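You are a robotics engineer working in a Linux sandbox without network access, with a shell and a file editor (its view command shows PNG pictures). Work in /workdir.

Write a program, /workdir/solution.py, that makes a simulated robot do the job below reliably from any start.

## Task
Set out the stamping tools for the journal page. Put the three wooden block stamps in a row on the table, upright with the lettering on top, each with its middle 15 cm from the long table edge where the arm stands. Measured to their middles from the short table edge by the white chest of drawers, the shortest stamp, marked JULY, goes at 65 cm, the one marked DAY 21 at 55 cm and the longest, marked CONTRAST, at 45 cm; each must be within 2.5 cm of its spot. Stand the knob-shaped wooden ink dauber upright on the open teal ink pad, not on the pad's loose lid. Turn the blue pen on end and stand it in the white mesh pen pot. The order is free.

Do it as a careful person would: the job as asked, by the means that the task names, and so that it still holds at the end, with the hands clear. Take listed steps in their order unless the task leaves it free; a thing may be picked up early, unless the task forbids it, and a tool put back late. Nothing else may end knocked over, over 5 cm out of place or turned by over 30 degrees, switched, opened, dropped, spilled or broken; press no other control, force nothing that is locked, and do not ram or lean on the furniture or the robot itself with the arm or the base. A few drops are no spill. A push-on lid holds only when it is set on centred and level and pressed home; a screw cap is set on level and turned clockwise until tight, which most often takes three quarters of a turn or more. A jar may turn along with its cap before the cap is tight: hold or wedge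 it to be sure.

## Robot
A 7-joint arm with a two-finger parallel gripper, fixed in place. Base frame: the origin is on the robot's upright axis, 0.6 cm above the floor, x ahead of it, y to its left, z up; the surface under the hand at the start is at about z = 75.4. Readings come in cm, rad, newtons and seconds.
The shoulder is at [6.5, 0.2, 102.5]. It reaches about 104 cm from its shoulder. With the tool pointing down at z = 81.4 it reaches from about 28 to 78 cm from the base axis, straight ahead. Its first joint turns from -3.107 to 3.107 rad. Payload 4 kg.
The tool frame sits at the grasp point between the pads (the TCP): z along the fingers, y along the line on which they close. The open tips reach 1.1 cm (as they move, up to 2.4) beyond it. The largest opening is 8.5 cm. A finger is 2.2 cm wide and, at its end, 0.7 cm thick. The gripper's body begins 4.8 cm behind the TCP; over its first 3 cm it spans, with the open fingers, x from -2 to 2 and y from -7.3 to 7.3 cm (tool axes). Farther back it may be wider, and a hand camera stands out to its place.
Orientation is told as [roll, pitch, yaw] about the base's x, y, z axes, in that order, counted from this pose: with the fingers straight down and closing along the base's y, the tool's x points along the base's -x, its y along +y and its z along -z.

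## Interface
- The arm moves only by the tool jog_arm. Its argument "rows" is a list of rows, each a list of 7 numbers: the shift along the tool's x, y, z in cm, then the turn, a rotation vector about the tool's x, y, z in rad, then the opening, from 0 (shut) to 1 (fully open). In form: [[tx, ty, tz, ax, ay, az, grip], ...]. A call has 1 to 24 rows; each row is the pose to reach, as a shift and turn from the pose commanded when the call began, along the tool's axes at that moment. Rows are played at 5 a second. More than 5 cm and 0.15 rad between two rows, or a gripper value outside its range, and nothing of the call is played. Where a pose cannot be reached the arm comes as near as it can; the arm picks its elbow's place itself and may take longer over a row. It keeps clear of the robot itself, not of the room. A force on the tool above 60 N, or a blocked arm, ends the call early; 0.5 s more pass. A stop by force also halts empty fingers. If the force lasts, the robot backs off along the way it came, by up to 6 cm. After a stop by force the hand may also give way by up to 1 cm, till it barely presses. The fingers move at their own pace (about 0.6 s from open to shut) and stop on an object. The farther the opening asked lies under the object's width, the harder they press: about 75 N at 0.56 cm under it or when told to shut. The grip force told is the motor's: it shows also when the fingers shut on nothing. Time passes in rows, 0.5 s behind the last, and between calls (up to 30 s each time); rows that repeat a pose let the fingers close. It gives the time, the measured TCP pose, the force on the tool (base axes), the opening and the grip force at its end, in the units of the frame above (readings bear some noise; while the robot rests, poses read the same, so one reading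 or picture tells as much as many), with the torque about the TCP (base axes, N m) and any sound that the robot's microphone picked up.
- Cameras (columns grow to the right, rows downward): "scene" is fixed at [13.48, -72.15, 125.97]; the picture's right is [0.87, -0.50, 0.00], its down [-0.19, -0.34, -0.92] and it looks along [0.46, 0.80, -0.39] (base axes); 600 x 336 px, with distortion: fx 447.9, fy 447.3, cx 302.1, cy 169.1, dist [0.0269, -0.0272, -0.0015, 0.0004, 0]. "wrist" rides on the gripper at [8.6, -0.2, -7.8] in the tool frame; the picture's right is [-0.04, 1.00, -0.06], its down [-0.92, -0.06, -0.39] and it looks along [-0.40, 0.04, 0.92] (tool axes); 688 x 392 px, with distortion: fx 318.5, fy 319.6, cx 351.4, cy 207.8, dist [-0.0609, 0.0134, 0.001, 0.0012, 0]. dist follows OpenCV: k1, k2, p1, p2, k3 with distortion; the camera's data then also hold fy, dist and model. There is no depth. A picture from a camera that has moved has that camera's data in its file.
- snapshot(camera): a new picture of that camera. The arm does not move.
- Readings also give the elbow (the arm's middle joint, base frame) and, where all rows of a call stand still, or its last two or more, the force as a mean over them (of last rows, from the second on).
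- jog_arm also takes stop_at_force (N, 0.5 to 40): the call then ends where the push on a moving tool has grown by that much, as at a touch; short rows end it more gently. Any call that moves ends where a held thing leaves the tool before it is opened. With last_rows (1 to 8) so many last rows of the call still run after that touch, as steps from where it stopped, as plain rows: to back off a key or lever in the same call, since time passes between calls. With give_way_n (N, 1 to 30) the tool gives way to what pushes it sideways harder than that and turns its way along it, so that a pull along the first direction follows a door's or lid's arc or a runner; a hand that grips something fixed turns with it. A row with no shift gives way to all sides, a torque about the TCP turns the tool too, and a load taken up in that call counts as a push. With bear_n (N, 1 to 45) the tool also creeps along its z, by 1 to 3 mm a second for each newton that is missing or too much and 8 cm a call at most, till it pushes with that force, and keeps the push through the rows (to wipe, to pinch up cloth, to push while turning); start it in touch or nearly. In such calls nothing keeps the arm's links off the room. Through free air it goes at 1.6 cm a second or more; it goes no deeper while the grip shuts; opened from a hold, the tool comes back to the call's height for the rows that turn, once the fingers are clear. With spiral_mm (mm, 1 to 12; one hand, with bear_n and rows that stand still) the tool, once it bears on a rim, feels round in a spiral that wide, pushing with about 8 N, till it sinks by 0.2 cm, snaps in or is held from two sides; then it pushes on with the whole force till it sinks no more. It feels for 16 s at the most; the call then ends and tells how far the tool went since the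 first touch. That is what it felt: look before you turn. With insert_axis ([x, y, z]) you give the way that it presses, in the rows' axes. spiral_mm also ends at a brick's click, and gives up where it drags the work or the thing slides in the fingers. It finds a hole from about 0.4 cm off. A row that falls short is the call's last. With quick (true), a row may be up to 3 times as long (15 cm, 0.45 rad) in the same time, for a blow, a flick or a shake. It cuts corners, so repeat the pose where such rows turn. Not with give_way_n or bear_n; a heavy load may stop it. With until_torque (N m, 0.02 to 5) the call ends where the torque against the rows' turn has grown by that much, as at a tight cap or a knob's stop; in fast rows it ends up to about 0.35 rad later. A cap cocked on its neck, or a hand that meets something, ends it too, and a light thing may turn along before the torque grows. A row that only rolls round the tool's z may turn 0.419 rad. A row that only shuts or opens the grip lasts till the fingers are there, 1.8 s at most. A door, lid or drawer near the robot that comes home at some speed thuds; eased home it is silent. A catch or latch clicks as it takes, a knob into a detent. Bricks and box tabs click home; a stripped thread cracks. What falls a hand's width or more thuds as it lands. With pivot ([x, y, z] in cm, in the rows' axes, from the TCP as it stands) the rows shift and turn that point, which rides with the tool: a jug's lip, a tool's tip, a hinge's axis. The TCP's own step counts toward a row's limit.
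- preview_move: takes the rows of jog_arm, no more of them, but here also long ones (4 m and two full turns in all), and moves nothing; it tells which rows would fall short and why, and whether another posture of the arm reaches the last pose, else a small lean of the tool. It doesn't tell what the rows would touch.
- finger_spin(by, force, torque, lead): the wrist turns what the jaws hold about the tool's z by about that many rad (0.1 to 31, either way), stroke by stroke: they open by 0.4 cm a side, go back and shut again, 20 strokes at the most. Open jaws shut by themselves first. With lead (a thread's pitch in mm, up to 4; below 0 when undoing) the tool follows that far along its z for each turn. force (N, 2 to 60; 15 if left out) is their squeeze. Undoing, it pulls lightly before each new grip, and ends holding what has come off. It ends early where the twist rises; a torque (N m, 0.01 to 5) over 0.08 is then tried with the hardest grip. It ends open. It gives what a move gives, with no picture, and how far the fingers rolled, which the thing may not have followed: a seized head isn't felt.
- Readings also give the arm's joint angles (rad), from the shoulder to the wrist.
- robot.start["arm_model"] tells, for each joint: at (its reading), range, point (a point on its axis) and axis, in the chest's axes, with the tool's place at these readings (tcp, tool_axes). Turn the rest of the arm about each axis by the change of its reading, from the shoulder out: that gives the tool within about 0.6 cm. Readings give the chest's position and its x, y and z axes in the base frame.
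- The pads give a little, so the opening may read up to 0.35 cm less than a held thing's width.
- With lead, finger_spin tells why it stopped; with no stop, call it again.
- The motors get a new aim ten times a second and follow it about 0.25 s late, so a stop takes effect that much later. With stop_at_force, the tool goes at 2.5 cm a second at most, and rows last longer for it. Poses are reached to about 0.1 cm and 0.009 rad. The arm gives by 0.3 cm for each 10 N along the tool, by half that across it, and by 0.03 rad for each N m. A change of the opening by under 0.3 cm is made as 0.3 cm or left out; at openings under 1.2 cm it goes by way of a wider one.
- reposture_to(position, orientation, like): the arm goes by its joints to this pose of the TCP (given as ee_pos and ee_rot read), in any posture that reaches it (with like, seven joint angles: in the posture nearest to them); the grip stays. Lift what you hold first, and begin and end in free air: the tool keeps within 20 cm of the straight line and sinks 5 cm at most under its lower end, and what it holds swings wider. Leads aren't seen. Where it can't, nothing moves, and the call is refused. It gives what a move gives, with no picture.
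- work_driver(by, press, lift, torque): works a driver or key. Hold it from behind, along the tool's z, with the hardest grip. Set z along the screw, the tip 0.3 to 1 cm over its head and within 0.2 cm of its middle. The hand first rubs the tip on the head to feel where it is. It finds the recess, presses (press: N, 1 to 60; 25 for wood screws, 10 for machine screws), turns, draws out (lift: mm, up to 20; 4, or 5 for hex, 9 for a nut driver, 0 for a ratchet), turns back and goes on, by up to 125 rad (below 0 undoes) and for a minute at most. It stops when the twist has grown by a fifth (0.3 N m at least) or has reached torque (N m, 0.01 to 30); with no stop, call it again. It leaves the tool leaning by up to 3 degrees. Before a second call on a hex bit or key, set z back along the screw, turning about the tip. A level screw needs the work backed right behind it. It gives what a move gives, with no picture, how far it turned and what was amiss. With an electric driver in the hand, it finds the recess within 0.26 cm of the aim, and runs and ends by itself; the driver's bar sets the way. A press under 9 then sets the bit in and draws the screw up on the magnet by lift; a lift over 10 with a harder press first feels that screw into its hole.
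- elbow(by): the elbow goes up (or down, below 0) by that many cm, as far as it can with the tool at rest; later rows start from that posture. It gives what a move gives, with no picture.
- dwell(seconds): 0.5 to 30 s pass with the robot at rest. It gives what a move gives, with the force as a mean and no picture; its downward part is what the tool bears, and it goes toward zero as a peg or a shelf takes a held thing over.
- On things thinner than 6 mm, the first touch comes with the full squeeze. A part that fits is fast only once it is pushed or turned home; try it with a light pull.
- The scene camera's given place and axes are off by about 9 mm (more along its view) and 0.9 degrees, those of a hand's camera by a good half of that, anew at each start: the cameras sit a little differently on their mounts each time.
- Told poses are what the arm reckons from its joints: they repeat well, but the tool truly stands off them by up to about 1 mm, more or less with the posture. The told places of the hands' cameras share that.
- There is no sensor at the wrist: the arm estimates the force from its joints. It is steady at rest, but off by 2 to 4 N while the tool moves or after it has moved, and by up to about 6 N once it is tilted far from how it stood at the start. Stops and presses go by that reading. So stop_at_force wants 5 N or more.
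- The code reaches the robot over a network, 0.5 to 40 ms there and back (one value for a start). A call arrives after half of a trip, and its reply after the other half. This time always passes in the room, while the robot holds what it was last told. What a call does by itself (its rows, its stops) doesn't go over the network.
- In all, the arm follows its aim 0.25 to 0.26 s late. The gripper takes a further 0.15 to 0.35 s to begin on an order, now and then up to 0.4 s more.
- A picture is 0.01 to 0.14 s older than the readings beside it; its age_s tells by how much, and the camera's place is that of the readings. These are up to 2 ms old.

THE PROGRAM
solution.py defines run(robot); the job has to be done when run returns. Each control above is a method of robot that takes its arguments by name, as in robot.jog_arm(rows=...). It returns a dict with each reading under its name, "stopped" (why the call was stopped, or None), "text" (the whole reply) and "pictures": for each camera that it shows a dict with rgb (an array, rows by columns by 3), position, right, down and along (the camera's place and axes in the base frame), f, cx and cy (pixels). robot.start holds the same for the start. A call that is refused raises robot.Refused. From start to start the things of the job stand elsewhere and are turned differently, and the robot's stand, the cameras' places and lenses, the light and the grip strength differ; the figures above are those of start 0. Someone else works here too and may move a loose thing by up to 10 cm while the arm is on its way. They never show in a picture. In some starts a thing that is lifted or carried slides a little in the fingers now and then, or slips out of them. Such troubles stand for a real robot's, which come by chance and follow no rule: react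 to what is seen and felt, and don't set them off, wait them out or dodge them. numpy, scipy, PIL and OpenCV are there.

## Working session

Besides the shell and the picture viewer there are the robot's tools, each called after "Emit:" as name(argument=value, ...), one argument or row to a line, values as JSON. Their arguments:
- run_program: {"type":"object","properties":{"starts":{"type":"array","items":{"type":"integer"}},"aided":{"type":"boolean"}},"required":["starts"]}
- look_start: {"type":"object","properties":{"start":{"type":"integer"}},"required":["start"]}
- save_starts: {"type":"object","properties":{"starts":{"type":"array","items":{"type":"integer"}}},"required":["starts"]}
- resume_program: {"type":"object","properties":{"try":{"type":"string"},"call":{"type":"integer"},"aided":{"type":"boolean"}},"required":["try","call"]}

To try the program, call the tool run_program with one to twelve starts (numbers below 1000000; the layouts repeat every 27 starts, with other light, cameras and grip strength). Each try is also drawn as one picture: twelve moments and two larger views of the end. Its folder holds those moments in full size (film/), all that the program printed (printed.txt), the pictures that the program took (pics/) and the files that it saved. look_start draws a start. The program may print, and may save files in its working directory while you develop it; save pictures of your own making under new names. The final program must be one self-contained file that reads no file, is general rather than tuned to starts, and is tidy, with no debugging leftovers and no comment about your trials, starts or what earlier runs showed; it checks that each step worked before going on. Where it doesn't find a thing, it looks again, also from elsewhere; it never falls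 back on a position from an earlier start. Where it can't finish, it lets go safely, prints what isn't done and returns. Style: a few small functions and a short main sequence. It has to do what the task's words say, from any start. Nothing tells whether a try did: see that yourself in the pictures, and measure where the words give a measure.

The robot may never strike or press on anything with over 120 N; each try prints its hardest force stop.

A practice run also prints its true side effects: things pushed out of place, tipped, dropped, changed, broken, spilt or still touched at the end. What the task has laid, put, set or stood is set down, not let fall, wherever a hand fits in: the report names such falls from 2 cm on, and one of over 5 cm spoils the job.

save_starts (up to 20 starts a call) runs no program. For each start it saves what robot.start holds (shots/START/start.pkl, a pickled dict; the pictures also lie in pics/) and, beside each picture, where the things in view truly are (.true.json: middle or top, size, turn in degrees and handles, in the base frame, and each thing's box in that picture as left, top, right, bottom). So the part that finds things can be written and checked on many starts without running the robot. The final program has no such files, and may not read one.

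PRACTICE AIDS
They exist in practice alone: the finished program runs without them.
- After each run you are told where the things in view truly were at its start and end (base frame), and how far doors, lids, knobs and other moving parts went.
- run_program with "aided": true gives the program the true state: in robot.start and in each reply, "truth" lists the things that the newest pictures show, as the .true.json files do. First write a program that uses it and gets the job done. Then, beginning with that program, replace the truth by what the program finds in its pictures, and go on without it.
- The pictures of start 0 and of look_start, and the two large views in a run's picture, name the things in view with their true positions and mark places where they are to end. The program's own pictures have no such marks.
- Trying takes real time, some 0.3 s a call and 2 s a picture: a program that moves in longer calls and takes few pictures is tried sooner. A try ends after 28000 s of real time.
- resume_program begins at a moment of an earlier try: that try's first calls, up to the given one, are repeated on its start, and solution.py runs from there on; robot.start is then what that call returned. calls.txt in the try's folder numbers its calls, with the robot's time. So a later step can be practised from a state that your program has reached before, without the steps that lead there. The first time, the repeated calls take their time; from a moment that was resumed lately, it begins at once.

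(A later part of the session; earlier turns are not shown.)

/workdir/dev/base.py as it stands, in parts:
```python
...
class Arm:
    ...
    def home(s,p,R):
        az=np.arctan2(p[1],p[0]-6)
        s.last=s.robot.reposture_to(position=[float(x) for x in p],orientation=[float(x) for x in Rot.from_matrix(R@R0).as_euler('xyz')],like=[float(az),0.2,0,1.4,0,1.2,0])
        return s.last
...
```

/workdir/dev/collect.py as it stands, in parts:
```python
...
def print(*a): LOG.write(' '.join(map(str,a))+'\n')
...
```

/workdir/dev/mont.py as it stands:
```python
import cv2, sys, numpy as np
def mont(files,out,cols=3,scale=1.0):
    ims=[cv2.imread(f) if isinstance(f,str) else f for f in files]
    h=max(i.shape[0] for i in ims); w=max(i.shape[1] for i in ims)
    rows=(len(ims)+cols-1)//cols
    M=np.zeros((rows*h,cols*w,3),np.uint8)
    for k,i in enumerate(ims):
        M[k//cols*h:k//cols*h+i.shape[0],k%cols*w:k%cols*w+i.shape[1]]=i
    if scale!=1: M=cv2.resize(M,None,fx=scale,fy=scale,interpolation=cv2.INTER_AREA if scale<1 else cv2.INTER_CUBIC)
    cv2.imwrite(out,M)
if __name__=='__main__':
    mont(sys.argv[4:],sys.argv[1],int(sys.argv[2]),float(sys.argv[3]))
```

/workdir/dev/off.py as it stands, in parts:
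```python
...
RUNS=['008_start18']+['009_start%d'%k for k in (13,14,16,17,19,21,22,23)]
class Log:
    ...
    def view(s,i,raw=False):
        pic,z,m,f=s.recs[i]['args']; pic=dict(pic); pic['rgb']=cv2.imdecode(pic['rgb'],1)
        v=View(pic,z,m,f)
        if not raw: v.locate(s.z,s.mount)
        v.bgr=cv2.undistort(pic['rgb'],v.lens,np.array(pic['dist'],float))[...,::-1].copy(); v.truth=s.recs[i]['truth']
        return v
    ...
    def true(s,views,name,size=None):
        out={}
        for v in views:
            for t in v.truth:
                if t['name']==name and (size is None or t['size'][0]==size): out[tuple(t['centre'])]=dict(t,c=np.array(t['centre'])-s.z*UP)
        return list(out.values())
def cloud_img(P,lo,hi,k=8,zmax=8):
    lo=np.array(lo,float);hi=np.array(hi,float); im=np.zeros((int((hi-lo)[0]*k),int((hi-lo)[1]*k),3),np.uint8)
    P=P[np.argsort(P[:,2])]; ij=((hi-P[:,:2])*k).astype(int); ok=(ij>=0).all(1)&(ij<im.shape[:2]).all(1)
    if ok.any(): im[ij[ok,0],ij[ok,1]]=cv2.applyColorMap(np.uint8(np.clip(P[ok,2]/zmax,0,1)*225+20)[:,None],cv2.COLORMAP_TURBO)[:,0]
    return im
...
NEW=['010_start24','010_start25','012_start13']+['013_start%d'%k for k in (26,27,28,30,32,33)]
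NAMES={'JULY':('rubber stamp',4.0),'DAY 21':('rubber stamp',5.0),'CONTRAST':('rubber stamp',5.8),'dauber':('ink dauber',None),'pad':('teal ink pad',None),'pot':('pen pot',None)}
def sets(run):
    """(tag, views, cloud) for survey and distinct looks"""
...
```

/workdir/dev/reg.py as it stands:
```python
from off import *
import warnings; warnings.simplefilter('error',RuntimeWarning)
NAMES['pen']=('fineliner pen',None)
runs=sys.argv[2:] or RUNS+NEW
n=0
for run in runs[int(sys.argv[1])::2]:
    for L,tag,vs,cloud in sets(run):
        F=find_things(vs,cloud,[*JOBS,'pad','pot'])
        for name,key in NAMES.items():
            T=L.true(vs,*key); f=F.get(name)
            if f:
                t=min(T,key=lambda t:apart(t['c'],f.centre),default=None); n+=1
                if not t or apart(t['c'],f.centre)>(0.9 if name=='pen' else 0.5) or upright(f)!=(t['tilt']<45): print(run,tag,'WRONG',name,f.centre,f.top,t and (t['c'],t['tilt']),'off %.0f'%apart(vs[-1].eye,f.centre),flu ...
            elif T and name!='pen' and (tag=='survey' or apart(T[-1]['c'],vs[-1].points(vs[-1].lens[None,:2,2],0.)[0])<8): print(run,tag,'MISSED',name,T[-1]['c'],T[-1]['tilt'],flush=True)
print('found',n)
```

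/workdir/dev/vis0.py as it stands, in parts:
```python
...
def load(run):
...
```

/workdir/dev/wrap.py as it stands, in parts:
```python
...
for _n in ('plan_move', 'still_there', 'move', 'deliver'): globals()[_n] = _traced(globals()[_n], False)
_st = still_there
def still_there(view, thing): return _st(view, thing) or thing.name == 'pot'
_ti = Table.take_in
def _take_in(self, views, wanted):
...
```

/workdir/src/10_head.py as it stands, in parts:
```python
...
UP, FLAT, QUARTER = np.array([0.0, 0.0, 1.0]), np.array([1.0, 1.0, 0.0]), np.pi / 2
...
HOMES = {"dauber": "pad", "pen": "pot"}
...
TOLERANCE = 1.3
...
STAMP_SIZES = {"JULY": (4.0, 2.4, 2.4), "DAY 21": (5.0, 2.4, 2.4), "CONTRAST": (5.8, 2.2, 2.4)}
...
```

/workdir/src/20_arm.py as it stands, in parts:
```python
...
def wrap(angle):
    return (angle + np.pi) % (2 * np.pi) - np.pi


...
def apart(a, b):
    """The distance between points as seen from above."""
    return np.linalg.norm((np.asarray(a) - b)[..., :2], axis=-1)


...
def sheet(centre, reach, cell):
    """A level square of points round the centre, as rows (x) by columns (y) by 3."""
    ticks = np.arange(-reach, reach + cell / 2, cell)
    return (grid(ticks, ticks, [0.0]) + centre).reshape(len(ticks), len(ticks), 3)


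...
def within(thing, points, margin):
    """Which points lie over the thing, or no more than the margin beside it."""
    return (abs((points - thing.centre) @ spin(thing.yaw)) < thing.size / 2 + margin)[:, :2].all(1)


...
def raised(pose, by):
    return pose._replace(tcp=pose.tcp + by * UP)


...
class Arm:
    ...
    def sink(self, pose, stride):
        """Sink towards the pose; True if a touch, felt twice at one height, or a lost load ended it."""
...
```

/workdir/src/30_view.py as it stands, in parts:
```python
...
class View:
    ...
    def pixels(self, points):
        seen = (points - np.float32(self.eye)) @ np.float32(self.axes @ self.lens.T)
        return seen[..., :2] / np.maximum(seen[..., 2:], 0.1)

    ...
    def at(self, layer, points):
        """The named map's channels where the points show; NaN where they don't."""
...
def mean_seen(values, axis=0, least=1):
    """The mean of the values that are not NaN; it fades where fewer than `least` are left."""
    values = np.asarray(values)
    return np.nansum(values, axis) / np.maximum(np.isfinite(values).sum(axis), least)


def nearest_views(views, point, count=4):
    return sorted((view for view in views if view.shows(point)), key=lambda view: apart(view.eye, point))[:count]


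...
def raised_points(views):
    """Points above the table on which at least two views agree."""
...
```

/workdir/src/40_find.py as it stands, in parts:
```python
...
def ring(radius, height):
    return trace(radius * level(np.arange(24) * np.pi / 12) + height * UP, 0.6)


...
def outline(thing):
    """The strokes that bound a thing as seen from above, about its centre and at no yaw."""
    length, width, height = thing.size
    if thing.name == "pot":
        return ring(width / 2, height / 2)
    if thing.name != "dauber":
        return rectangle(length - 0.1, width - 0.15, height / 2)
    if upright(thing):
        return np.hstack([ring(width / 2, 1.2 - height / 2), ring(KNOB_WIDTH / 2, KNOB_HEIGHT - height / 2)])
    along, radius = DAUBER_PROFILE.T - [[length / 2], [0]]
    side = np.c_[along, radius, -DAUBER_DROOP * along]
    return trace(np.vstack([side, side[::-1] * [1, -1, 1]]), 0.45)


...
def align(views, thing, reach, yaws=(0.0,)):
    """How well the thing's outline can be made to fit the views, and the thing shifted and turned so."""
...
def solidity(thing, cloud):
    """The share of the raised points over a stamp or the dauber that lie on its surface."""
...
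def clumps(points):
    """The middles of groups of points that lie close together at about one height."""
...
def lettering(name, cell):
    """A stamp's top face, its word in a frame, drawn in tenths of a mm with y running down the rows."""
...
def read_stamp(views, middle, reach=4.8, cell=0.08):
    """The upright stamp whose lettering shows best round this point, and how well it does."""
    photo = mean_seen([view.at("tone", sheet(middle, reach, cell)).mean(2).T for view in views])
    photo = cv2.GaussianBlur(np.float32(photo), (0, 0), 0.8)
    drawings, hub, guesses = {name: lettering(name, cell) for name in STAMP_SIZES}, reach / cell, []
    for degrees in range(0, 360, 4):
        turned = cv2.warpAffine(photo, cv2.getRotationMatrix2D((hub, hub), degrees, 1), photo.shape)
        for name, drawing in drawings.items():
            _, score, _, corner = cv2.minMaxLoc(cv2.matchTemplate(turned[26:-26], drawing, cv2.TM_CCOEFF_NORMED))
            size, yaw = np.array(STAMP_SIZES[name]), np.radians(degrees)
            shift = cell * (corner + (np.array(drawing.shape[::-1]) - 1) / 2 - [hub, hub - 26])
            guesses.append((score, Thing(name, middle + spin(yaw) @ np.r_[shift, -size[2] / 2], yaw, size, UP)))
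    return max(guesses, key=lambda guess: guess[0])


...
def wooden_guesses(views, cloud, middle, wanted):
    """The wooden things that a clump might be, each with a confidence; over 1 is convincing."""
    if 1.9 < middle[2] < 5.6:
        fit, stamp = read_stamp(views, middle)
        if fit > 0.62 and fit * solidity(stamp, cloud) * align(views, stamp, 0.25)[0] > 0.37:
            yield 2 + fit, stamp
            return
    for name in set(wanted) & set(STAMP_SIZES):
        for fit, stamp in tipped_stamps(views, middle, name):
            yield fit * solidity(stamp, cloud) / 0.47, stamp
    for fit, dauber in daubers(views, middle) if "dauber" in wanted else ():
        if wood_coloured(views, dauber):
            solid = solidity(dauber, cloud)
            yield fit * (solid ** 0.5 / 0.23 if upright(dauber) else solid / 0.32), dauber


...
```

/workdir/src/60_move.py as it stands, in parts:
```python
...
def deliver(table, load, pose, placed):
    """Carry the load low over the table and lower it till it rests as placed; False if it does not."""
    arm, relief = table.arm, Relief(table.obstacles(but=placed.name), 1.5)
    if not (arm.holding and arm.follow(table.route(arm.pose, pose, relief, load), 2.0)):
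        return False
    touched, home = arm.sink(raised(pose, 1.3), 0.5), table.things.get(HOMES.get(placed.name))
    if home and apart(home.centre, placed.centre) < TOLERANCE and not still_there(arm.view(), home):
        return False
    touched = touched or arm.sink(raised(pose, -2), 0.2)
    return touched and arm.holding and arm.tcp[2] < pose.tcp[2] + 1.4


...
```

```bash
cd /workdir/dev && export OMP_NUM_THREADS=1 OPENCV_FOR_THREADS_NUM=1 && cat > t41.py <<'E'
from off import *
L=Log('015_start41'); ims=[]
for a in (50,65,75,133,43):
    vs=[L.view(i) for i in range(a,a+5)]; c=raised_points(vs)
    P=np.array([32.9,-1,2.4]) if a!=43 else np.array([68.5,-5.6,2.4])
    for m in clumps(c):
        if apart(m,P)<4:
            near=nearest_views(vs,m); fit,st=read_stamp(near,m)
            print(a,m,st.name,st.centre,'fit %.2f sol %.2f out %.2f'%(fit,solidity(st,c),align(near,st,0.25)[0]), 'n',within(st,c,1.0).sum())
    v=vs[-1]; x,y=np.int32(v.pixels(P)); ims+=[cv2.resize(v.bgr[y-60:y+60,x-60:x+60],None,fx=3,fy=3),cloud_img(c,P[:2]-6,P[:2]+6,30,5)]
mont(ims[:4]+ims[-2:],'/tmp/a.png',4)
ims=[]
for k,i in ((40,97),(43,97),(46,109),(49,97)):
    L=Log('015_start%d'%k); v=L.view(i); T=L.truth[('pen pot',8.0)]; c=np.array(T['centre'])*FLAT
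    for p in v.pixels(ring(3.95,9.7)[0]+c): cv2.circle(v.bgr,tuple(np.int32(p)),3,(0,0,255),-1)
    v.bgr[v.free==0]//=2
    ims.append(v.bgr)
mont(ims,'/tmp/b.png',2)
E
python t41.py
```

```text
50 [32.89 -1.13  2.36] DAY 21 [32.82 -0.93  1.16] fit 0.62 sol 0.97 out 0.79 n 571
65 [32.91 -1.12  2.39] DAY 21 [32.84 -0.92  1.19] fit 0.60 sol 0.95 out 0.78 n 547
75 [32.93 -1.12  2.41] DAY 21 [32.86 -1.    1.21] fit 0.63 sol 0.93 out 0.78 n 574
133 [32.96 -0.75  2.39] DAY 21 [32.87 -0.95  1.19] fit 0.59 sol 0.96 out 0.83 n 464
43 [68.36 -5.51  2.32] DAY 21 [68.53 -5.61  1.12] fit 0.85 sol 0.96 out 0.86 n 1247
43 [68.66 -8.59  1.89] JULY [68.5  -5.55  0.69] fit 0.59 sol 0.10 out 0.64 n 1230
```

View /tmp/a.png

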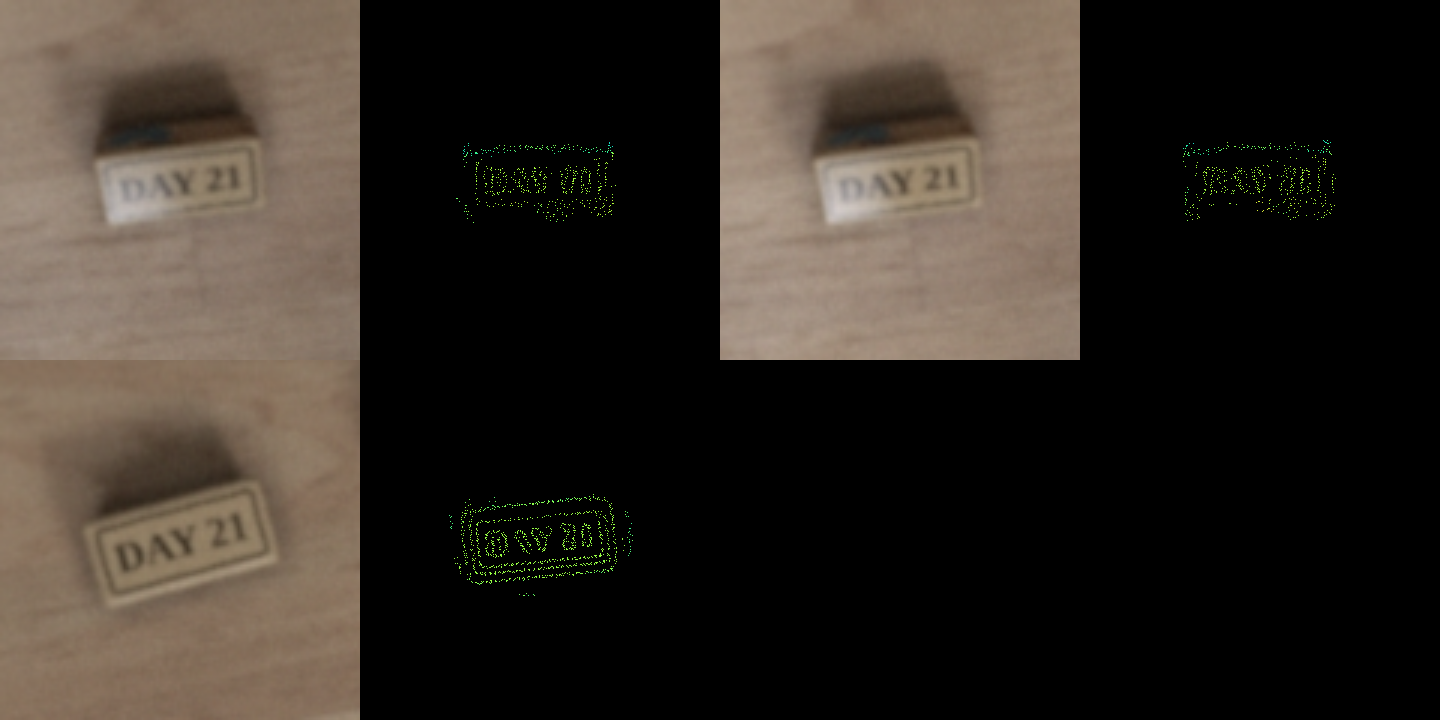

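View /tmp/b.png

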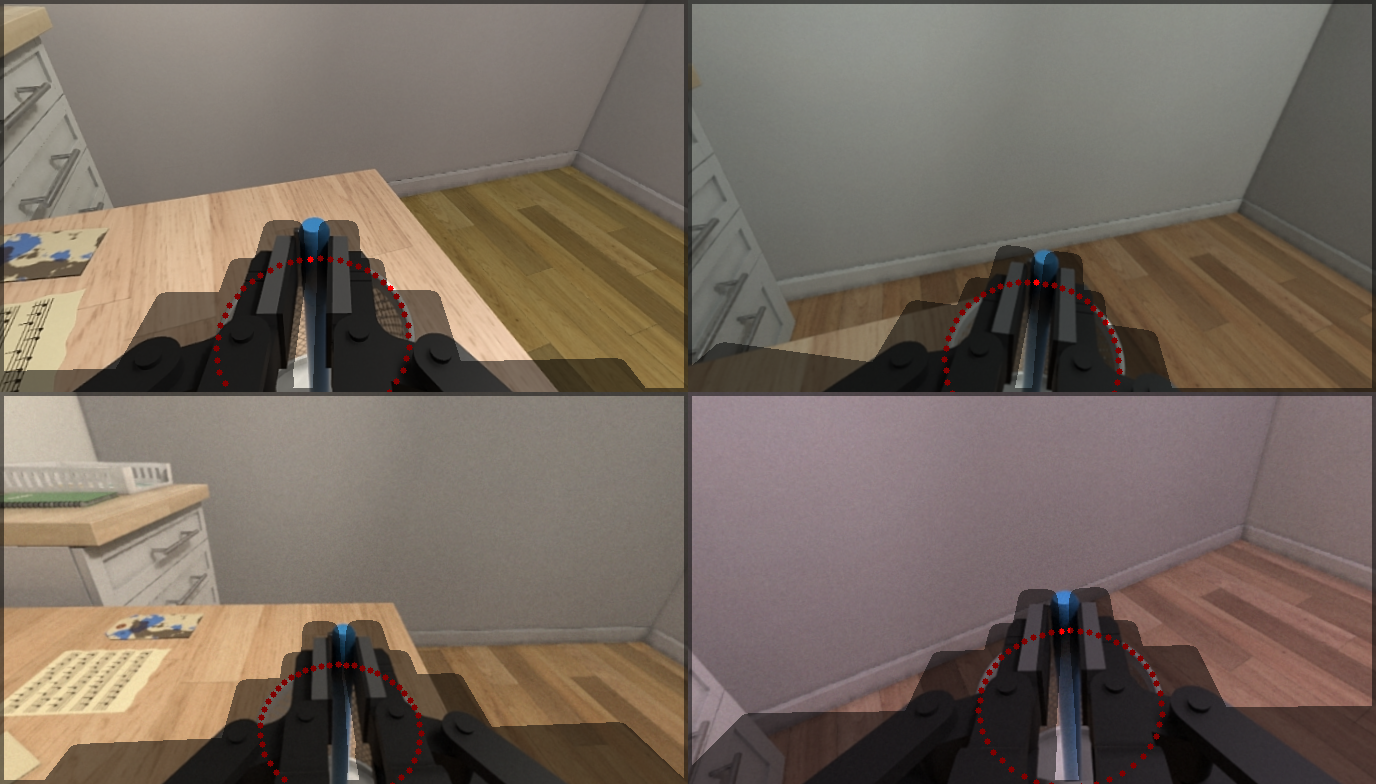

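```bash
cd /workdir && python - <<'E'
p='src/60_move.py'; s=open(p).read()
s=s.replace('''    touched, home = arm.sink(raised(pose, 1.3), 0.5), table.things.get(HOMES.get(placed.name))
    if home and apart(home.centre, placed.centre) < TOLERANCE and not still_there(arm.view(), home):
        return False
    touched = touched or arm.sink(raised(pose, -2), 0.2)
''','''    pad = table.things.get("pad")
    if pad and apart(pad.centre, placed.centre) < TOLERANCE and not still_there(arm.view(), pad):
        return False
    touched = arm.sink(raised(pose, 1.3), 0.5) or arm.sink(raised(pose, -2), 0.2)
''')
open(p,'w').write(s)
p='src/40_find.py'; s=open(p).read()
s=s.replace('''    if thing.name == "pot":
        return ring(width / 2, height / 2)
''','')
open(p,'w').write(s)
p='dev/wrap.py'; s=open(p).read()
s=s.replace('''_st = still_there
def still_there(view, thing): return _st(view, thing) or thing.name == 'pot'
''','')
open(p,'w').write(s)
E
cd dev && cat >> off.py <<'E'
NEW2=['014_start%d'%k for k in (29,31,34,35,36,37,38,39)]+['015_start%d'%k for k in range(40,50)]
E
cat > letdata.py <<'E'
from off import *
runs=(RUNS+NEW+NEW2)[int(sys.argv[1])::2]; out=[]
for run in runs:
    for L,tag,vs,cloud in sets(run):
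        for m in clumps(cloud):
            near=nearest_views(vs,m)
            if len(near)>1 and apart(near[0].eye,m)<0.55*near[0].eye[2] and 1.9<m[2]<5.6:
                photo=mean_seen([v.at("tone",sheet(m,4.8,0.08)).mean(2).T for v in near])
                label=None
                for name in STAMP_SIZES:
                    for t in L.true(near,*NAMES[name]):
                        if apart(t['c'],m)<4.5: label=(name,t['c'],t['tilt'],float(apart(t['c'],m)),float(m[2]-t['c'][2]-1.2))
                fit,st=read_stamp(near,m)
                out.append((run,tag,m,np.float16(photo),label,fit,solidity(st,cloud),align(near,st,0.25)[0] if fit>0.45 else 0))
    print(run,len(out),flush=True)
pickle.dump(out,open('/workdir/dev/let%s.pkl'%sys.argv[1],'wb'))
E
export OMP_NUM_THREADS=1 OPENCV_FOR_THREADS_NUM=1; (python letdata.py 0 > /tmp/l0.txt 2>&1 & python letdata.py 1 > /tmp/l1.txt 2>&1; wait); tail -n 2 /tmp/l0.txt /tmp/l1.txt
```

```text
Still running in the background as job /tmp/bash_jobs.1000/05f00423ede0 (pid 7297).
```

```bash
cat /tmp/l0.txt /tmp/l1.txt; for i in $(seq 56); do [ -f /tmp/bash_jobs.1000/05f00423ede0/rc ] && break; sleep 10; done
```

```text
008_start18 66
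009_start14 135
009_start17 206
009_start21 256
009_start23 315
010_start25 420
013_start26 511
013_start28 602
013_start32 678
014_start29 765
014_start34 848
014_start36 921
014_start38 1002
015_start40 1067
015_start42 1152
015_start44 1231
009_start13 70
009_start16 149
009_start19 200
009_start22 256
010_start24 348
012_start13 439
013_start27 530
013_start30 610
013_start33 708
014_start31 797
014_start35 881
014_start37 971
014_start39 1070
015_start41 1175
015_start43 1273
015_start45 1359
```

```bash
cd /workdir/dev && export OMP_NUM_THREADS=1 OPENCV_FOR_THREADS_NUM=1 && cat > lettest.py <<'E'
from off import *
D=[d for k in '01' for d in pickle.load(open(f'let{k}.pkl','rb'))]
def pos(d): return d[4] and d[4][2]<20 and d[4][3]<1.2 and abs(d[4][4])<0.35
def neg(d): return not d[4] or d[4][2]>45
P=[d for d in D if pos(d)]; N=[d for d in D if neg(d)]
P=sorted(P,key=lambda d:d[5]); P=P[:110]+P[110::12]
N=sorted(N,key=lambda d:-d[6])[:130]
cell=0.08; hub=60
def score(photo,drawings):
    best={}
    for deg in range(0,360,4):
        t=cv2.warpAffine(photo,cv2.getRotationMatrix2D((hub,hub),deg,1),photo.shape)[26:-26]
        for n,dr in drawings.items(): best[n]=max(best.get(n,0),cv2.matchTemplate(t,dr,cv2.TM_CCOEFF_NORMED).max())
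    return best
G=lambda p,s: cv2.GaussianBlur(p,(0,0),s)
V={'now':(lambda p:p,lambda d:d),
 'bh15':(lambda p:-cv2.morphologyEx(p,cv2.MORPH_BLACKHAT,np.ones((15,15))),lambda d:d),
 'bh11':(lambda p:-cv2.morphologyEx(p,cv2.MORPH_BLACKHAT,np.ones((11,11))),lambda d:d),
 'bh9':(lambda p:-cv2.morphologyEx(p,cv2.MORPH_BLACKHAT,np.ones((9,9))),lambda d:d),
 'hp4':(lambda p:p-G(p,4),lambda d:d-G(d,4)),
 'hp7':(lambda p:p-G(p,7),lambda d:d-G(d,7))}
print(len(D),len(P),len(N),'least solidity of negatives',N[-1][6])
for k in sys.argv[1:]:
    f,g=V[k]; dr={n:g(lettering(n,cell)) for n in STAMP_SIZES}
    sp=[score(f(G(np.float32(d[3]),0.8)),dr) for d in P]; sn=np.array([max(score(f(G(np.float32(d[3]),0.8)),dr).values()) for d in N])
    own=np.array([s[d[4][0]] for s,d in zip(sp,P)]); oth=np.array([max(v for n,v in s.items() if n!=d[4][0]) for s,d in zip(sp,P)])
    print(k,'pos',np.sort(own)[:8],'med %.2f'%np.median(own),'margin',np.sort(own-oth)[:4],'neg',np.sort(sn)[-6:])
    print('   prod pos',np.sort(own*[d[6]*d[7] for d in P])[:8],'neg',np.sort(sn*[d[6]*(d[7] or 0.8) for d in N])[-6:],flush=True)
E
(python lettest.py now bh15 bh11 > /tmp/l0.txt 2>&1 & python lettest.py bh9 hp4 hp7 > /tmp/l1.txt 2>&1; wait); cat /tmp/l0.txt /tmp/l1.txt
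```

```text
2957 142 130 least solidity of negatives 0.7211055276381909
now pos [0.48 0.62 0.62 0.64 0.66 0.68 0.69 0.7 ] med 0.82 margin [0.04 0.08 0.1  0.11] neg [0.65 0.65 0.65 0.66 0.71 0.73]
   prod pos [0.4  0.4  0.44 0.46 0.48 0.48 0.48 0.48] neg [0.33 0.35 0.35 0.35 0.37 0.38]
bh15 pos [0.66 0.66 0.67 0.67 0.68 0.68 0.68 0.68] med 0.74 margin [0.07 0.08 0.08 0.08] neg [0.6  0.61 0.61 0.61 0.66 0.66]
   prod pos [0.38 0.4  0.44 0.46 0.47 0.47 0.47 0.47] neg [0.33 0.34 0.35 0.36 0.36 0.36]
bh11 pos [0.66 0.67 0.67 0.67 0.67 0.68 0.68 0.68] med 0.75 margin [0.08 0.08 0.08 0.08] neg [0.6  0.6  0.61 0.61 0.66 0.66]
   prod pos [0.38 0.4  0.45 0.46 0.46 0.47 0.47 0.47] neg [0.35 0.35 0.36 0.36 0.36 0.37]
2957 142 130 least solidity of negatives 0.7211055276381909
bh9 pos [0.66 0.67 0.67 0.68 0.68 0.68 0.69 0.69] med 0.75 margin [0.07 0.07 0.07 0.07] neg [0.61 0.61 0.62 0.62 0.66 0.67]
   prod pos [0.4  0.4  0.45 0.46 0.47 0.47 0.48 0.48] neg [0.35 0.36 0.36 0.37 0.37 0.37]
hp4 pos [0.35 0.4  0.54 0.55 0.56 0.57 0.58 0.58] med 0.68 margin [-0.08 -0.07 -0.07 -0.07] neg [0.6  0.61 0.62 0.69 0.69 0.7 ]
   prod pos [0.25 0.31 0.32 0.38 0.39 0.4  0.4  0.41] neg [0.32 0.32 0.34 0.36 0.37 0.45]
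hp7 pos [0.4  0.48 0.52 0.55 0.56 0.56 0.56 0.56] med 0.66 margin [-0.08 -0.06 -0.02 -0.  ] neg [0.56 0.56 0.57 0.58 0.6  0.65]
   prod pos [0.28 0.32 0.35 0.37 0.38 0.39 0.39 0.39] neg [0.31 0.32 0.32 0.35 0.35 0.39]
```

```bash
cd /workdir/dev && export OMP_NUM_THREADS=1 OPENCV_FOR_THREADS_NUM=1 && python - <<'E'
s=open('lettest.py').read()
s=s.replace("print(len(D)","""E=lambda n: cv2.getStructuringElement(cv2.MORPH_ELLIPSE,(n,n))
BH=lambda p,n: cv2.morphologyEx(p,cv2.MORPH_BLACKHAT,E(n))
V.update({'e13':(lambda p:-BH(p,13),lambda d:d),'e21':(lambda p:-BH(p,21),lambda d:d),
 'e13b':(lambda p:-G(BH(p,13),0.9),lambda d:d),'e21b':(lambda p:-BH(G(p,0.9),21),lambda d:d),
 'e13s':(lambda p:-np.sqrt(G(BH(p,13),0.8)+0.03),lambda d:d),
 'e13n':(lambda p:-BH(p,13)/(G(BH(p,13),5)+0.05),lambda d:d)})
print(len(D)""")
s+="""    print('   ',[(N[i][0],N[i][1],N[i][2],N[i][4] and N[i][4][2]) for i in np.argsort(-sn)[:3]])\n"""
open('lettest.py','w').write(s)
E
(python lettest.py e13 e21 e13b > /tmp/l0.txt 2>&1 & python lettest.py e21b e13s e13n > /tmp/l1.txt 2>&1; wait); cat /tmp/l0.txt /tmp/l1.txt
```

```text
2957 142 130 least solidity of negatives 0.7211055276381909
e13 pos [0.67 0.67 0.67 0.68 0.68 0.68 0.68 0.68] med 0.75 margin [0.08 0.09 0.09 0.09] neg [0.61 0.61 0.61 0.61 0.66 0.66]
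   prod pos [0.39 0.4  0.45 0.46 0.46 0.47 0.47 0.47] neg [0.35 0.36 0.36 0.36 0.36 0.37]
    [('015_start49', 'dauber80', array([83.88, -5.55,  1.92]), None), ('015_start43', 'dauber67', array([83.05,  1.42,  1.9 ]), None), ('014_start34', 'DAY 2143', array([88.21, -0.76,  1.97]), None)]
e21 pos [0.66 0.67 0.67 0.67 0.68 0.68 0.68 0.68] med 0.75 margin [0.08 0.08 0.09 0.09] neg [0.6  0.61 0.61 0.61 0.66 0.66]
   prod pos [0.39 0.4  0.44 0.46 0.47 0.47 0.47 0.48] neg [0.34 0.34 0.34 0.34 0.34 0.36]
    [('015_start49', 'dauber80', array([83.88, -5.55,  1.92]), None), ('015_start43', 'dauber67', array([83.05,  1.42,  1.9 ]), None), ('014_start34', 'DAY 2143', array([88.21, -0.76,  1.97]), None)]
e13b pos [0.63 0.64 0.64 0.65 0.65 0.65 0.66 0.66] med 0.72 margin [0.06 0.07 0.07 0.07] neg [0.61 0.61 0.61 0.61 0.64 0.64]
   prod pos [0.37 0.38 0.43 0.44 0.44 0.45 0.45 0.45] neg [0.35 0.35 0.35 0.35 0.36 0.37]
    [('015_start43', 'dauber67', array([83.05,  1.42,  1.9 ]), None), ('015_start49', 'dauber80', array([83.88, -5.55,  1.92]), None), ('014_start34', 'DAY 2143', array([88.21, -0.76,  1.97]), None)]
2957 142 130 least solidity of negatives 0.7211055276381909
e21b pos [0.65 0.66 0.66 0.66 0.66 0.66 0.67 0.67] med 0.72 margin [0.07 0.08 0.08 0.08] neg [0.6  0.6  0.6  0.61 0.65 0.65]
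   prod pos [0.38 0.38 0.43 0.46 0.46 0.46 0.46 0.46] neg [0.34 0.34 0.34 0.34 0.35 0.36]
    [('015_start43', 'dauber67', array([83.05,  1.42,  1.9 ]), None), ('015_start49', 'dauber80', array([83.88, -5.55,  1.92]), None), ('014_start34', 'DAY 2143', array([88.21, -0.76,  1.97]), None)]
e13s pos [0.61 0.62 0.62 0.62 0.63 0.63 0.64 0.64] med 0.71 margin [0.04 0.05 0.05 0.05] neg [0.62 0.63 0.63 0.63 0.65 0.66]
   prod pos [0.37 0.38 0.42 0.42 0.44 0.44 0.44 0.45] neg [0.34 0.35 0.36 0.36 0.37 0.37]
    [('015_start49', 'dauber80', array([83.88, -5.55,  1.92]), None), ('015_start43', 'dauber67', array([83.05,  1.42,  1.9 ]), None), ('015_start48', 'dauber67', array([79.18,  8.13,  1.91]), None)]
e13n pos [0.66 0.67 0.67 0.67 0.67 0.68 0.68 0.68] med 0.76 margin [0.08 0.08 0.09 0.09] neg [0.62 0.62 0.62 0.63 0.68 0.68]
   prod pos [0.39 0.41 0.45 0.45 0.47 0.48 0.48 0.48] neg [0.35 0.35 0.36 0.36 0.37 0.38]
    [('015_start43', 'dauber67', array([83.05,  1.42,  1.9 ]), None), ('015_start49', 'dauber80', array([83.88, -5.55,  1.92]), None), ('013_start33', 'DAY 2154', array([61.23, 26.57,  2.19]), None)]
```

```bash
cd /workdir/dev && export OMP_NUM_THREADS=1 OPENCV_FOR_THREADS_NUM=1 && python - <<'E'
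s=open('lettest.py').read()
s=s.replace("P=sorted(P,","print('pos heights',np.sort([d[2][2] for d in P])[:8]); N=[d for d in N if d[2][2]>2.0]\nP=sorted(P,",1)
s=s.replace("print(len(D)","""CL=lambda p,n: cv2.morphologyEx(p,cv2.MORPH_CLOSE,E(n))
DI=lambda p,n: cv2.dilate(p,E(n))
V.update({'d7':(lambda p:p-DI(p,7),lambda d:d),'d11':(lambda p:p-DI(p,11),lambda d:d),'d15':(lambda p:p-DI(p,15),lambda d:d),
 'd11g':(lambda p:p-G(DI(p,11),3),lambda d:d),'d17g':(lambda p:p-G(DI(p,17),4),lambda d:d)})
print(len(D)""")
open('lettest.py','w').write(s)
E
(python lettest.py d7 d11 d15 > /tmp/l0.txt 2>&1 & python lettest.py d11g d17g e21 > /tmp/l1.txt 2>&1; wait); cat /tmp/l0.txt /tmp/l1.txt
```

```text
pos heights [2.09 2.11 2.13 2.15 2.16 2.16 2.18 2.18]
2957 142 130 least solidity of negatives 0.7133620689655172
d7 pos [0.63 0.66 0.68 0.72 0.73 0.75 0.75 0.75] med 0.81 margin [0.06 0.06 0.09 0.1 ] neg [0.62 0.62 0.63 0.63 0.63 0.67]
   prod pos [0.38 0.44 0.45 0.48 0.49 0.51 0.51 0.52] neg [0.35 0.35 0.36 0.36 0.37 0.4 ]
    [('010_start25', 'dauber91', array([81.54,  0.97,  2.01]), None), ('014_start29', 'survey', array([63.03, 29.98,  2.26]), None), ('012_start13', 'JULY31', array([39.61, 12.56,  2.05]), 90)]
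d11 pos [0.65 0.7  0.72 0.76 0.77 0.77 0.79 0.79] med 0.85 margin [0.12 0.12 0.13 0.14] neg [0.62 0.62 0.64 0.65 0.66 0.67]
   prod pos [0.4  0.46 0.46 0.51 0.52 0.53 0.53 0.54] neg [0.33 0.35 0.37 0.38 0.38 0.42]
    [('014_start29', 'survey', array([63.03, 29.98,  2.26]), None), ('010_start25', 'dauber91', array([81.54,  0.97,  2.01]), None), ('013_start33', 'DAY 2154', array([61.23, 26.57,  2.19]), None)]
d15 pos [0.66 0.71 0.72 0.75 0.76 0.77 0.77 0.78] med 0.85 margin [0.13 0.14 0.14 0.15] neg [0.61 0.63 0.64 0.64 0.66 0.68]
   prod pos [0.4  0.47 0.47 0.51 0.51 0.52 0.53 0.54] neg [0.33 0.34 0.34 0.36 0.39 0.42]
    [('014_start29', 'survey', array([63.03, 29.98,  2.26]), None), ('010_start25', 'dauber91', array([81.54,  0.97,  2.01]), None), ('013_start26', 'survey', array([58.51, 40.28,  2.37]), None)]
pos heights [2.09 2.11 2.13 2.15 2.16 2.16 2.18 2.18]
2957 142 130 least solidity of negatives 0.7133620689655172
d11g pos [0.73 0.76 0.77 0.78 0.78 0.78 0.79 0.79] med 0.86 margin [0.13 0.16 0.18 0.18] neg [0.61 0.63 0.64 0.65 0.66 0.66]
   prod pos [0.42 0.46 0.52 0.52 0.53 0.53 0.53 0.55] neg [0.33 0.33 0.34 0.34 0.4  0.4 ]
    [('014_start29', 'survey', array([63.03, 29.98,  2.26]), None), ('013_start26', 'survey', array([58.51, 40.28,  2.37]), None), ('010_start25', 'dauber91', array([81.54,  0.97,  2.01]), None)]
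d17g pos [0.7  0.73 0.75 0.76 0.77 0.78 0.78 0.78] med 0.86 margin [0.13 0.14 0.17 0.18] neg [0.61 0.61 0.61 0.64 0.64 0.65]
   prod pos [0.41 0.47 0.49 0.52 0.52 0.53 0.53 0.54] neg [0.32 0.32 0.33 0.33 0.35 0.38]
    [('010_start25', 'dauber91', array([81.54,  0.97,  2.01]), None), ('014_start29', 'survey', array([63.03, 29.98,  2.26]), None), ('013_start26', 'survey', array([58.51, 40.28,  2.37]), None)]
e21 pos [0.66 0.67 0.67 0.67 0.68 0.68 0.68 0.68] med 0.75 margin [0.08 0.08 0.09 0.09] neg [0.57 0.57 0.57 0.58 0.61 0.63]
   prod pos [0.39 0.4  0.44 0.46 0.47 0.47 0.47 0.48] neg [0.32 0.33 0.34 0.34 0.34 0.34]
    [('014_start29', 'survey', array([63.03, 29.98,  2.26]), None), ('010_start25', 'dauber91', array([81.54,  0.97,  2.01]), None), ('013_start32', 'survey', array([68.71, 14.24,  2.16]), None)]
```

```bash
cd /workdir && python - <<'E'
p='src/40_find.py'; s=open(p).read()
s=s.replace('''    photo = cv2.GaussianBlur(np.float32(photo), (0, 0), 0.8)
''','''    photo = cv2.GaussianBlur(np.float32(photo), (0, 0), 0.8)
    photo -= cv2.GaussianBlur(cv2.dilate(photo, np.ones((11, 11))), (0, 0), 3)  # Even out glare.
''')
s=s.replace("if 1.9 < middle[2] < 5.6:","if 2.0 < middle[2] < 5.6:")
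s=s.replace("if fit > 0.62 and fit * solidity(stamp, cloud) * align(views, stamp, 0.25)[0] > 0.37:","if fit > 0.68 and fit * solidity(stamp, cloud) * align(views, stamp, 0.25)[0] > 0.39:")
open(p,'w').write(s)
E
cd dev; export OMP_NUM_THREADS=1 OPENCV_FOR_THREADS_NUM=1; sed -i 's/runs=sys.argv\[2:\] or RUNS+NEW$/runs=sys.argv[2:] or RUNS+NEW+NEW2/' reg.py; (python reg.py 0 > /tmp/l0.txt 2>&1 & python reg.py 1 > /tmp/l1.txt 2>&1; wait); cat /tmp/l0.txt /tmp/l1.txt
```

```text
Still running in the background as job /tmp/bash_jobs.1000/c838a8c8b1a2 (pid 7734).
```

```bash
for i in $(seq 57); do pgrep -f reg.py >/dev/null || break; sleep 10; done
```

```text
(no output)
```

```bash
cat /tmp/l0.txt /tmp/l1.txt | cut -c1-200
```

```text
009_start21 end WRONG JULY [38.88 20.08  0.72] [-0.67  0.74  0.  ] (array([ 76.9, -18.2,   1.3]), 0) off 9
009_start23 survey MISSED pot [ 30.5 -53.3   4.8] 0
013_start32 JULY31 WRONG pad [82.02 -3.58  0.7 ] [0. 0. 1.] (array([82.3 , -2.8 ,  1.01]), 0) off 34
014_start36 dauber67 WRONG DAY 21 [82.85 -3.64  0.71] [ 0.73  0.69 -0.  ] (array([37.6 ,  3.5 ,  1.31]), 0) off 23
015_start42 dauber78 WRONG pad [87.05  0.18  0.7 ] [0. 0. 1.] (array([88.3 ,  0.1 ,  0.99]), 0) off 15
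015_start46 JULY31 WRONG pad [89.79 16.31  0.67] [0. 0. 1.] (array([90.  , 17.2 ,  1.01]), 0) off 33
found 595
009_start13 ontable WRONG DAY 21 [39.46 12.7   0.8 ] [-0.68  0.73  0.  ] (array([70.8,  2.4,  1.2]), 0) off 22
009_start22 pad MISSED dauber [68.4  9.1  3.6] 0
009_start22 ontable WRONG DAY 21 [38.97  5.85  0.88] [-0.51  0.86  0.  ] (array([70.6, -5.2,  1.2]), 0) off 21
009_start22 survey MISSED pot [ 27.4 -49.3   4.9] 0
012_start13 JULY31 MISSED JULY [40.2  -0.8   1.97] 90
012_start13 JULY31 WRONG DAY 21 [39.65 12.81  0.85] [-0.69  0.72  0.  ] (array([70.8 ,  2.4 ,  1.17]), 0) off 16
014_start39 JULY31 WRONG pad [81.47 14.95  0.82] [0. 0. 1.] (array([81.8 , 16.  ,  1.02]), 0) off 34
015_start41 pen123 WRONG pen [ 32.24 -25.77   7.1 ] [0. 0. 1.] (array([ 31.9 , -26.8 ,   5.75]), 34) off 7
015_start41 DAY 21183 WRONG pen [ 32.03 -25.72   7.1 ] [0. 0. 1.] (array([ 31.9 , -26.8 ,   5.75]), 34) off 18
015_start45 CONTRAST55 WRONG dauber [ 85.14 -34.59   1.39] [-1.    0.01 -0.09] (array([76.4 , 13.8 ,  3.78]), 0) off 23
015_start47 JULY31 WRONG pad [87.67  1.82  0.82] [0. 0. 1.] (array([87.9 ,  2.9 ,  1.07]), 0) off 34
found 654
```

```bash
cd /workdir && for d in runs/01[0-5]*; do [ -f $d/notes.txt ] && echo "$d $(grep 'TRUE fineliner' $d/notes.txt | awk '$9<60' | tail -3 | awk '{printf "z%s t%s | ", $7,$9}')"; done; grep -n -A22 "STILL_THERE v122:122" runs/015_start41/notes.txt | cut -c1-170
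```

```text
runs/010_start24 z83.5 t0 | z83.5 t0 | z83.5 t0 | 
runs/010_start25 z85.0 t0 | z83.7 t0 | z83.7 t0 | 
runs/011_start13 z83.5 t0 | 
runs/012_start13 z83.5 t0 | 
runs/013_start26 z84.0 t0 | z82.6 t0 | z82.6 t0 | 
runs/013_start27 z83.3 t0 | z82.1 t0 | z82.1 t0 | 
runs/013_start28 z81.9 t0 | z81.9 t0 | z81.9 t0 | 
runs/013_start29 
runs/013_start30 z84.3 t0 | z83.0 t1 | z83.0 t0 | 
runs/013_start31 
runs/013_start32 z83.2 t0 | z83.2 t0 | z83.2 t0 | 
runs/013_start33 z82.6 t1 | z82.6 t1 | z82.6 t0 | 
runs/014_start29 
runs/014_start30 z83.0 t1 | z83.0 t1 | z83.0 t0 | 
runs/014_start31 z84.8 t0 | z83.4 t0 | z83.4 t0 | 
runs/014_start33 z83.9 t1 | z82.6 t1 | z82.6 t0 | 
runs/014_start34 z94.5 t0 | z84.5 t0 | z83.1 t0 | 
runs/014_start35 z83.3 t0 | z83.3 t1 | z83.3 t0 | 
runs/014_start36 z94.2 t1 | z84.3 t0 | z83.0 t0 | 
runs/014_start37 z84.9 t0 | z83.6 t0 | z83.6 t0 | 
runs/014_start38 z81.9 t0 | z81.9 t0 | z81.9 t1 | 
runs/014_start39 z83.7 t0 | z82.4 t0 | z82.4 t0 | 
runs/015_start40 z83.5 t1 | z83.5 t1 | z83.5 t0 | 
runs/015_start41 z82.7 t0 | z82.7 t10 | z81.9 t34 | 
runs/015_start42 z85.1 t0 | z83.5 t0 | z83.5 t0 | 
runs/015_start43 z83.9 t0 | z82.4 t0 | z82.4 t0 | 
runs/015_start44 z84.9 t0 | z83.6 t0 | z83.6 t0 | 
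runs/015_start45 z83.7 t0 | z83.8 t0 | z82.6 t0 | 
runs/015_start46 z83.5 t0 | z82.1 t1 | z82.1 t0 | 
runs/015_start47 z93.3 t0 | z83.4 t0 | z82.0 t0 | 
runs/015_start48 z84.8 t0 | z83.5 t0 | z83.5 t0 | 
runs/015_start49 z82.9 t0 | z83.0 t0 | z81.7 t0 | 
254:STILL_THERE v122:122 cpu0  -> True 
255-    #414 jog t714.0 p[60.06, -7.25, 78.8] f[-1.5, 2.3, 0.6] o1.19 ff77.1 j[-0.2, 0.9, -0.1, 1.3, 0.1, 1.0, 0.1] 
256-        TRUE fineliner pen 1.0 54.4 -7.8 76.5 95.0 90
257-    #415 jog t719.4 p[40.04, -22.03, 96.55] f[-3.0, 1.3, -2.2] o1.16 ff78.3 j[1.1, 1.1, 1.6, 2.3, -0.2, 0.3, -1.1] 
258-        TRUE fineliner pen 1.0 39.9 -22.1 90.4 8.0 22
259-    #416 jog t721.7 p[33.05, -23.97, 99.81] f[-0.6, 3.0, -1.6] o1.16 ff78.0 j[0.9, 1.6, 1.6, 2.1, -0.2, 0.8, -1.4] 
260-        TRUE fineliner pen 1.0 31.9 -26.0 94.2 -21.0 1
261-    #417 jog t726.3 p[33.12, -23.92, 89.99] f[-2.0, 2.5, -1.9] o1.16 ff77.6 j[0.9, 1.7, 1.4, 2.0, -0.3, 0.9, -1.5] 
262-        TRUE fineliner pen 1.0 32.1 -26.0 84.4 -20.0 1
263-        TRUE fineliner pen 1.0 32.1 -25.9 84.4 -20.0 1
264-STILL_THERE v123:123 cpu0  -> False fit 0.11
265-    #420 jog t730.1 p[33.14, -23.97, 88.3] f[-2.3, 3.8, 0.3] o1.16 ff77.8 j[0.9, 1.8, 1.4, 2.0, -0.3, 0.9, -1.6] ['stopped in row 11: the force on the tool changed by
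266-        TRUE fineliner pen 1.0 32.1 -26.0 82.7 -20.0 1
267-    #421 jog t731.4 p[33.07, -23.91, 88.29] f[-1.3, 3.7, -1.6] o1.16 ff77.1 j[0.9, 1.8, 1.4, 2.0, -0.3, 0.9, -1.6] ['stopped in row 4: the force on the tool changed b
268-        TRUE fineliner pen 1.0 32.0 -26.0 82.7 -20.0 0
269-DELIVER v122:123 cpu0  -> True 
270-    #422 jog t732.9 p[33.07, -23.9, 88.29] f[-1.5, 3.9, -2.5] o2.79 ff0.0 j[0.9, 1.8, 1.4, 2.0, -0.3, 0.9, -1.6] 
271-        TRUE fineliner pen 1.0 31.8 -25.7 82.7 -3.0 10
272-MOVE v120:123 cpu0  -> None 
273-    #423 jog t734.5 p[33.04, -24.01, 103.14] f[-1.9, 0.8, -1.3] o2.79 ff0.1 j[0.9, 1.5, 1.7, 2.1, -0.1, 0.8, -1.4] 
274-        TRUE fineliner pen 1.0 31.9 -26.8 81.9 21.0 34
275-    #424 rep t742.0 p[45.63, -27.1, 104.14] f[-0.4, 0.8, -2.9] o2.79 ff0.0 j[-0.6, 0.3, 0.0, 1.6, 0.0, 1.1, 0.0] 
276-    #425 jog t744.2 p[27.49, -29.1, 101.71] f[0.0, 2.1, 1.1] o2.79 ff0.0 j[-0.8, 0.1, 0.1, 1.9, -0.0, 1.1, 0.2] 
```

```bash
cd /workdir && cat src/*.py dev/wrap.py > solution.py; python -c "import solution"; rm -f notes.txt; sed -n '214,220p' runs/009_start16/calls.txt | cut -c1-150; sed -n '247,252p' runs/009_start22/calls.txt | cut -c1-150
```

```text
214 259.7 s snapshot
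215 261.9 s jog_arm
216 262.0 s snapshot
217 263.2 s jog_arm
218 263.3 s snapshot
247 332.3 s jog_arm
248 332.3 s snapshot
249 334.1 s jog_arm
250 334.1 s snapshot
```

Emit:
resume_program(
  try="009_start16",
  call=217,
  aided=true,
)

```text
start 16: the program ran to its end; ended at 1280 s after 612 calls; force stops 0; side effects: none; picture: runs/016_start16/film.png
truly, at the start (base frame, cm): rubber stamp middle [67.5, -17.3, 77.0], turned -47.0 degrees; craft table front strip top [38.1, 44.6, 75.8], turned -97.0 degrees; rubber stamp middle [71.7, 5.4, 77.0], turned -92.0 degrees; rubber stamp middle [71.1, -4.1, 77.0], turned -104.0 degrees; ink dauber middle [74.3, 22.6, 79.4], turned -173.0 degrees; teal ink pad middle [84.7, 13.2, 76.8], turned 169.0 degrees; fineliner pen middle [57.4, 5.2, 76.2], turned 86.0 degrees; pen pot middle [24.3, -26.4, 80.7], turned -123.0 degrees; white paint lid middle [58.5, 41.3, 77.8], turned to -0.0 degrees (shut 0.0, open 150.0)
truly, at the end (base frame, cm): rubber stamp middle [38.0, 24.5, 77.0], turned -97.0 degrees; craft table front strip top [38.1, 44.6, 75.8], turned -97.0 degrees; rubber stamp middle [36.8, 14.9, 77.0], turned -97.0 degrees; rubber stamp middle [35.8, 4.7, 77.0], turned -97.0 degrees; ink dauber middle [84.6, 13.4, 80.8], turned 56.0 degrees; teal ink pad middle [84.7, 13.3, 76.8], turned 169.0 degrees; fineliner pen middle [24.3, -26.3, 82.4], turned -39.0 degrees; pen pot middle [24.3, -26.4, 80.7], turned -123.0 degrees; pen cap middle [24.4, -26.4, 87.8], turned -39.0 degrees; sheet music scrap middle [53.3, -26.7, 75.8], its own corners [[47.9, -21.2, 75.8], [46.6, -30.7, 75.8], [58.7, -32.0, 75.8], [59.8, -22.7, 75.8]], 100% lying open; blotted tag middle [55.6,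 -36.7, 75.8], turned -90.0 degrees; chipboard tag middle [52.2, -12.3, 75.8], turned -36.0 degrees; chipboard tag middle [50.2, -2.0, 75.8], turned -64.0 degrees; heat tool switch middle [82.0, -30.6, 80.8], turned to -12.0 degrees (shut -12.0, open 12.0); heat tool middle [80.9, -30.2, 78.1], turned 158.0 degrees
truly, parts that move: white paint lid turns from 0 (shut) to 150 (open) degrees: -0 at the start, -0 to -0 on the way, -0 at the end; orange paint lid turns from 0 (shut) to 150 (open) degrees: -0 at the start, -0 to -0 on the way, -0 at the end; blue paint lid turns from 0 (shut) to 150 (open) degrees: 125 at the start, 125 to 125 on the way, 125 at the end; mint paint lid turns from 0 (shut) to 150 (open) degrees: -0 at the start, -0 to -0 on the way, -0 at the end; teal paint lid turns from 0 (shut) to 150 (open) degrees: -0 at the start, -0 to -0 on the way, -0 at the end; yellow paint lid turns from 0 (shut) to 150 (open) degrees: -0 at the start, -0 to -0 on the way, -0 at the end; heat tool switch turns from -12 (shut) to 12 (open) degrees: -12 at the start, -12 to -12 on the way, -12 at the end; pale blue paint lid turns from 0 (shut) to 150 (open) degrees: -0 at the start, -0 to -0 on the way, -0 at the end
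All is set out.
```

Emit:
resume_program(
  try="009_start22",
  call=249,
  aided=true,
)

```text
start 22: the program ran to its end; ended at 1279 s after 633 calls; force stops 0; side effects: dauber tipped; picture: runs/017_start22/film.png
truly, at the start (base frame, cm): rubber stamp middle [70.6, -28.3, 76.3], turned -36.0 degrees; rubber stamp middle [70.6, -5.2, 76.3], turned -81.0 degrees; rubber stamp middle [71.7, -14.7, 76.3], turned -93.0 degrees; ink dauber middle [68.4, 9.1, 78.7], turned 105.0 degrees; teal ink pad middle [82.0, 4.8, 76.1], turned 179.0 degrees; fineliner pen middle [56.5, -8.0, 75.5], turned 97.0 degrees; pen pot middle [27.4, -49.3, 80.0], turned -37.0 degrees; fineliner pen middle [55.8, -4.4, 75.5], turned 92.0 degrees; chipboard tag middle [60.0, -20.6, 75.1], turned -108.0 degrees; pen cap middle [61.8, -7.3, 75.5], turned 97.0 degrees; pen cap middle [61.2, -4.2, 75.5], turned 92.0 degrees; chipboard tag middle [55.1, -30.1, 75.1], turned -92.0 degrees
truly, at the end (base frame, cm): rubber stamp middle [34.0, 7.4, 76.3], turned -86.0 degrees; rubber stamp middle [34.7, -2.5, 76.3], turned -88.0 degrees; rubber stamp middle [35.3, -12.5, 76.3], turned -86.0 degrees; ink dauber middle [59.5, 16.8, 77.9], turned 141.0 degrees; teal ink pad middle [82.0, 4.8, 76.1], turned 179.0 degrees; fineliner pen middle [27.4, -49.1, 81.7], turned -52.0 degrees; pen pot middle [27.4, -49.3, 80.0], turned -37.0 degrees; chipboard tag middle [55.1, -30.1, 75.1], turned -92.0 degrees; chipboard tag middle [60.0, -20.6, 75.1], turned -108.0 degrees; pen cap middle [27.5, -49.2, 87.1], turned -52.0 degrees; sheet music scrap middle [58.3, -40.1, 75.1], its own corners [[52.0, -35.7, 75.1], [52.5, -45.2, 75.1], [64.6, -44.3, 75.1], [64.0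, -35.0, 75.1]], 100% lying open; fineliner pen middle [55.8, -4.4, 75.5], turned 92.0 degrees; pen cap middle [61.2, -4.2, 75.5], turned 92.0 degrees; blotted tag middle [63.1, -50.2, 75.1], turned -95.0 degrees
truly, parts that move: white paint lid turns from 0 (shut) to 150 (open) degrees: -0 at the start, -0 to -0 on the way, -0 at the end; orange paint lid turns from 0 (shut) to 150 (open) degrees: -0 at the start, -0 to -0 on the way, -0 at the end; blue paint lid turns from 0 (shut) to 150 (open) degrees: 125 at the start, 125 to 125 on the way, 125 at the end; mint paint lid turns from 0 (shut) to 150 (open) degrees: -0 at the start, -0 to -0 on the way, -0 at the end; teal paint lid turns from 0 (shut) to 150 (open) degrees: -0 at the start, -0 to -0 on the way, -0 at the end; heat tool switch turns from -12 (shut) to 12 (open) degrees: -12 at the start, -12 to -12 on the way, -12 at the end; journal cover turns from 180 (shut) to 0 (open) degrees: 0.1 at the start, 0.1 to 0.1 on the way, 0.1 at the end; grey paint lid turns from 0 (shut) to 150 (open) degrees: -0 at the start, -0 to -0 on the way, -0 at the end
Not done: dauber, as the dauber is not to be found
```

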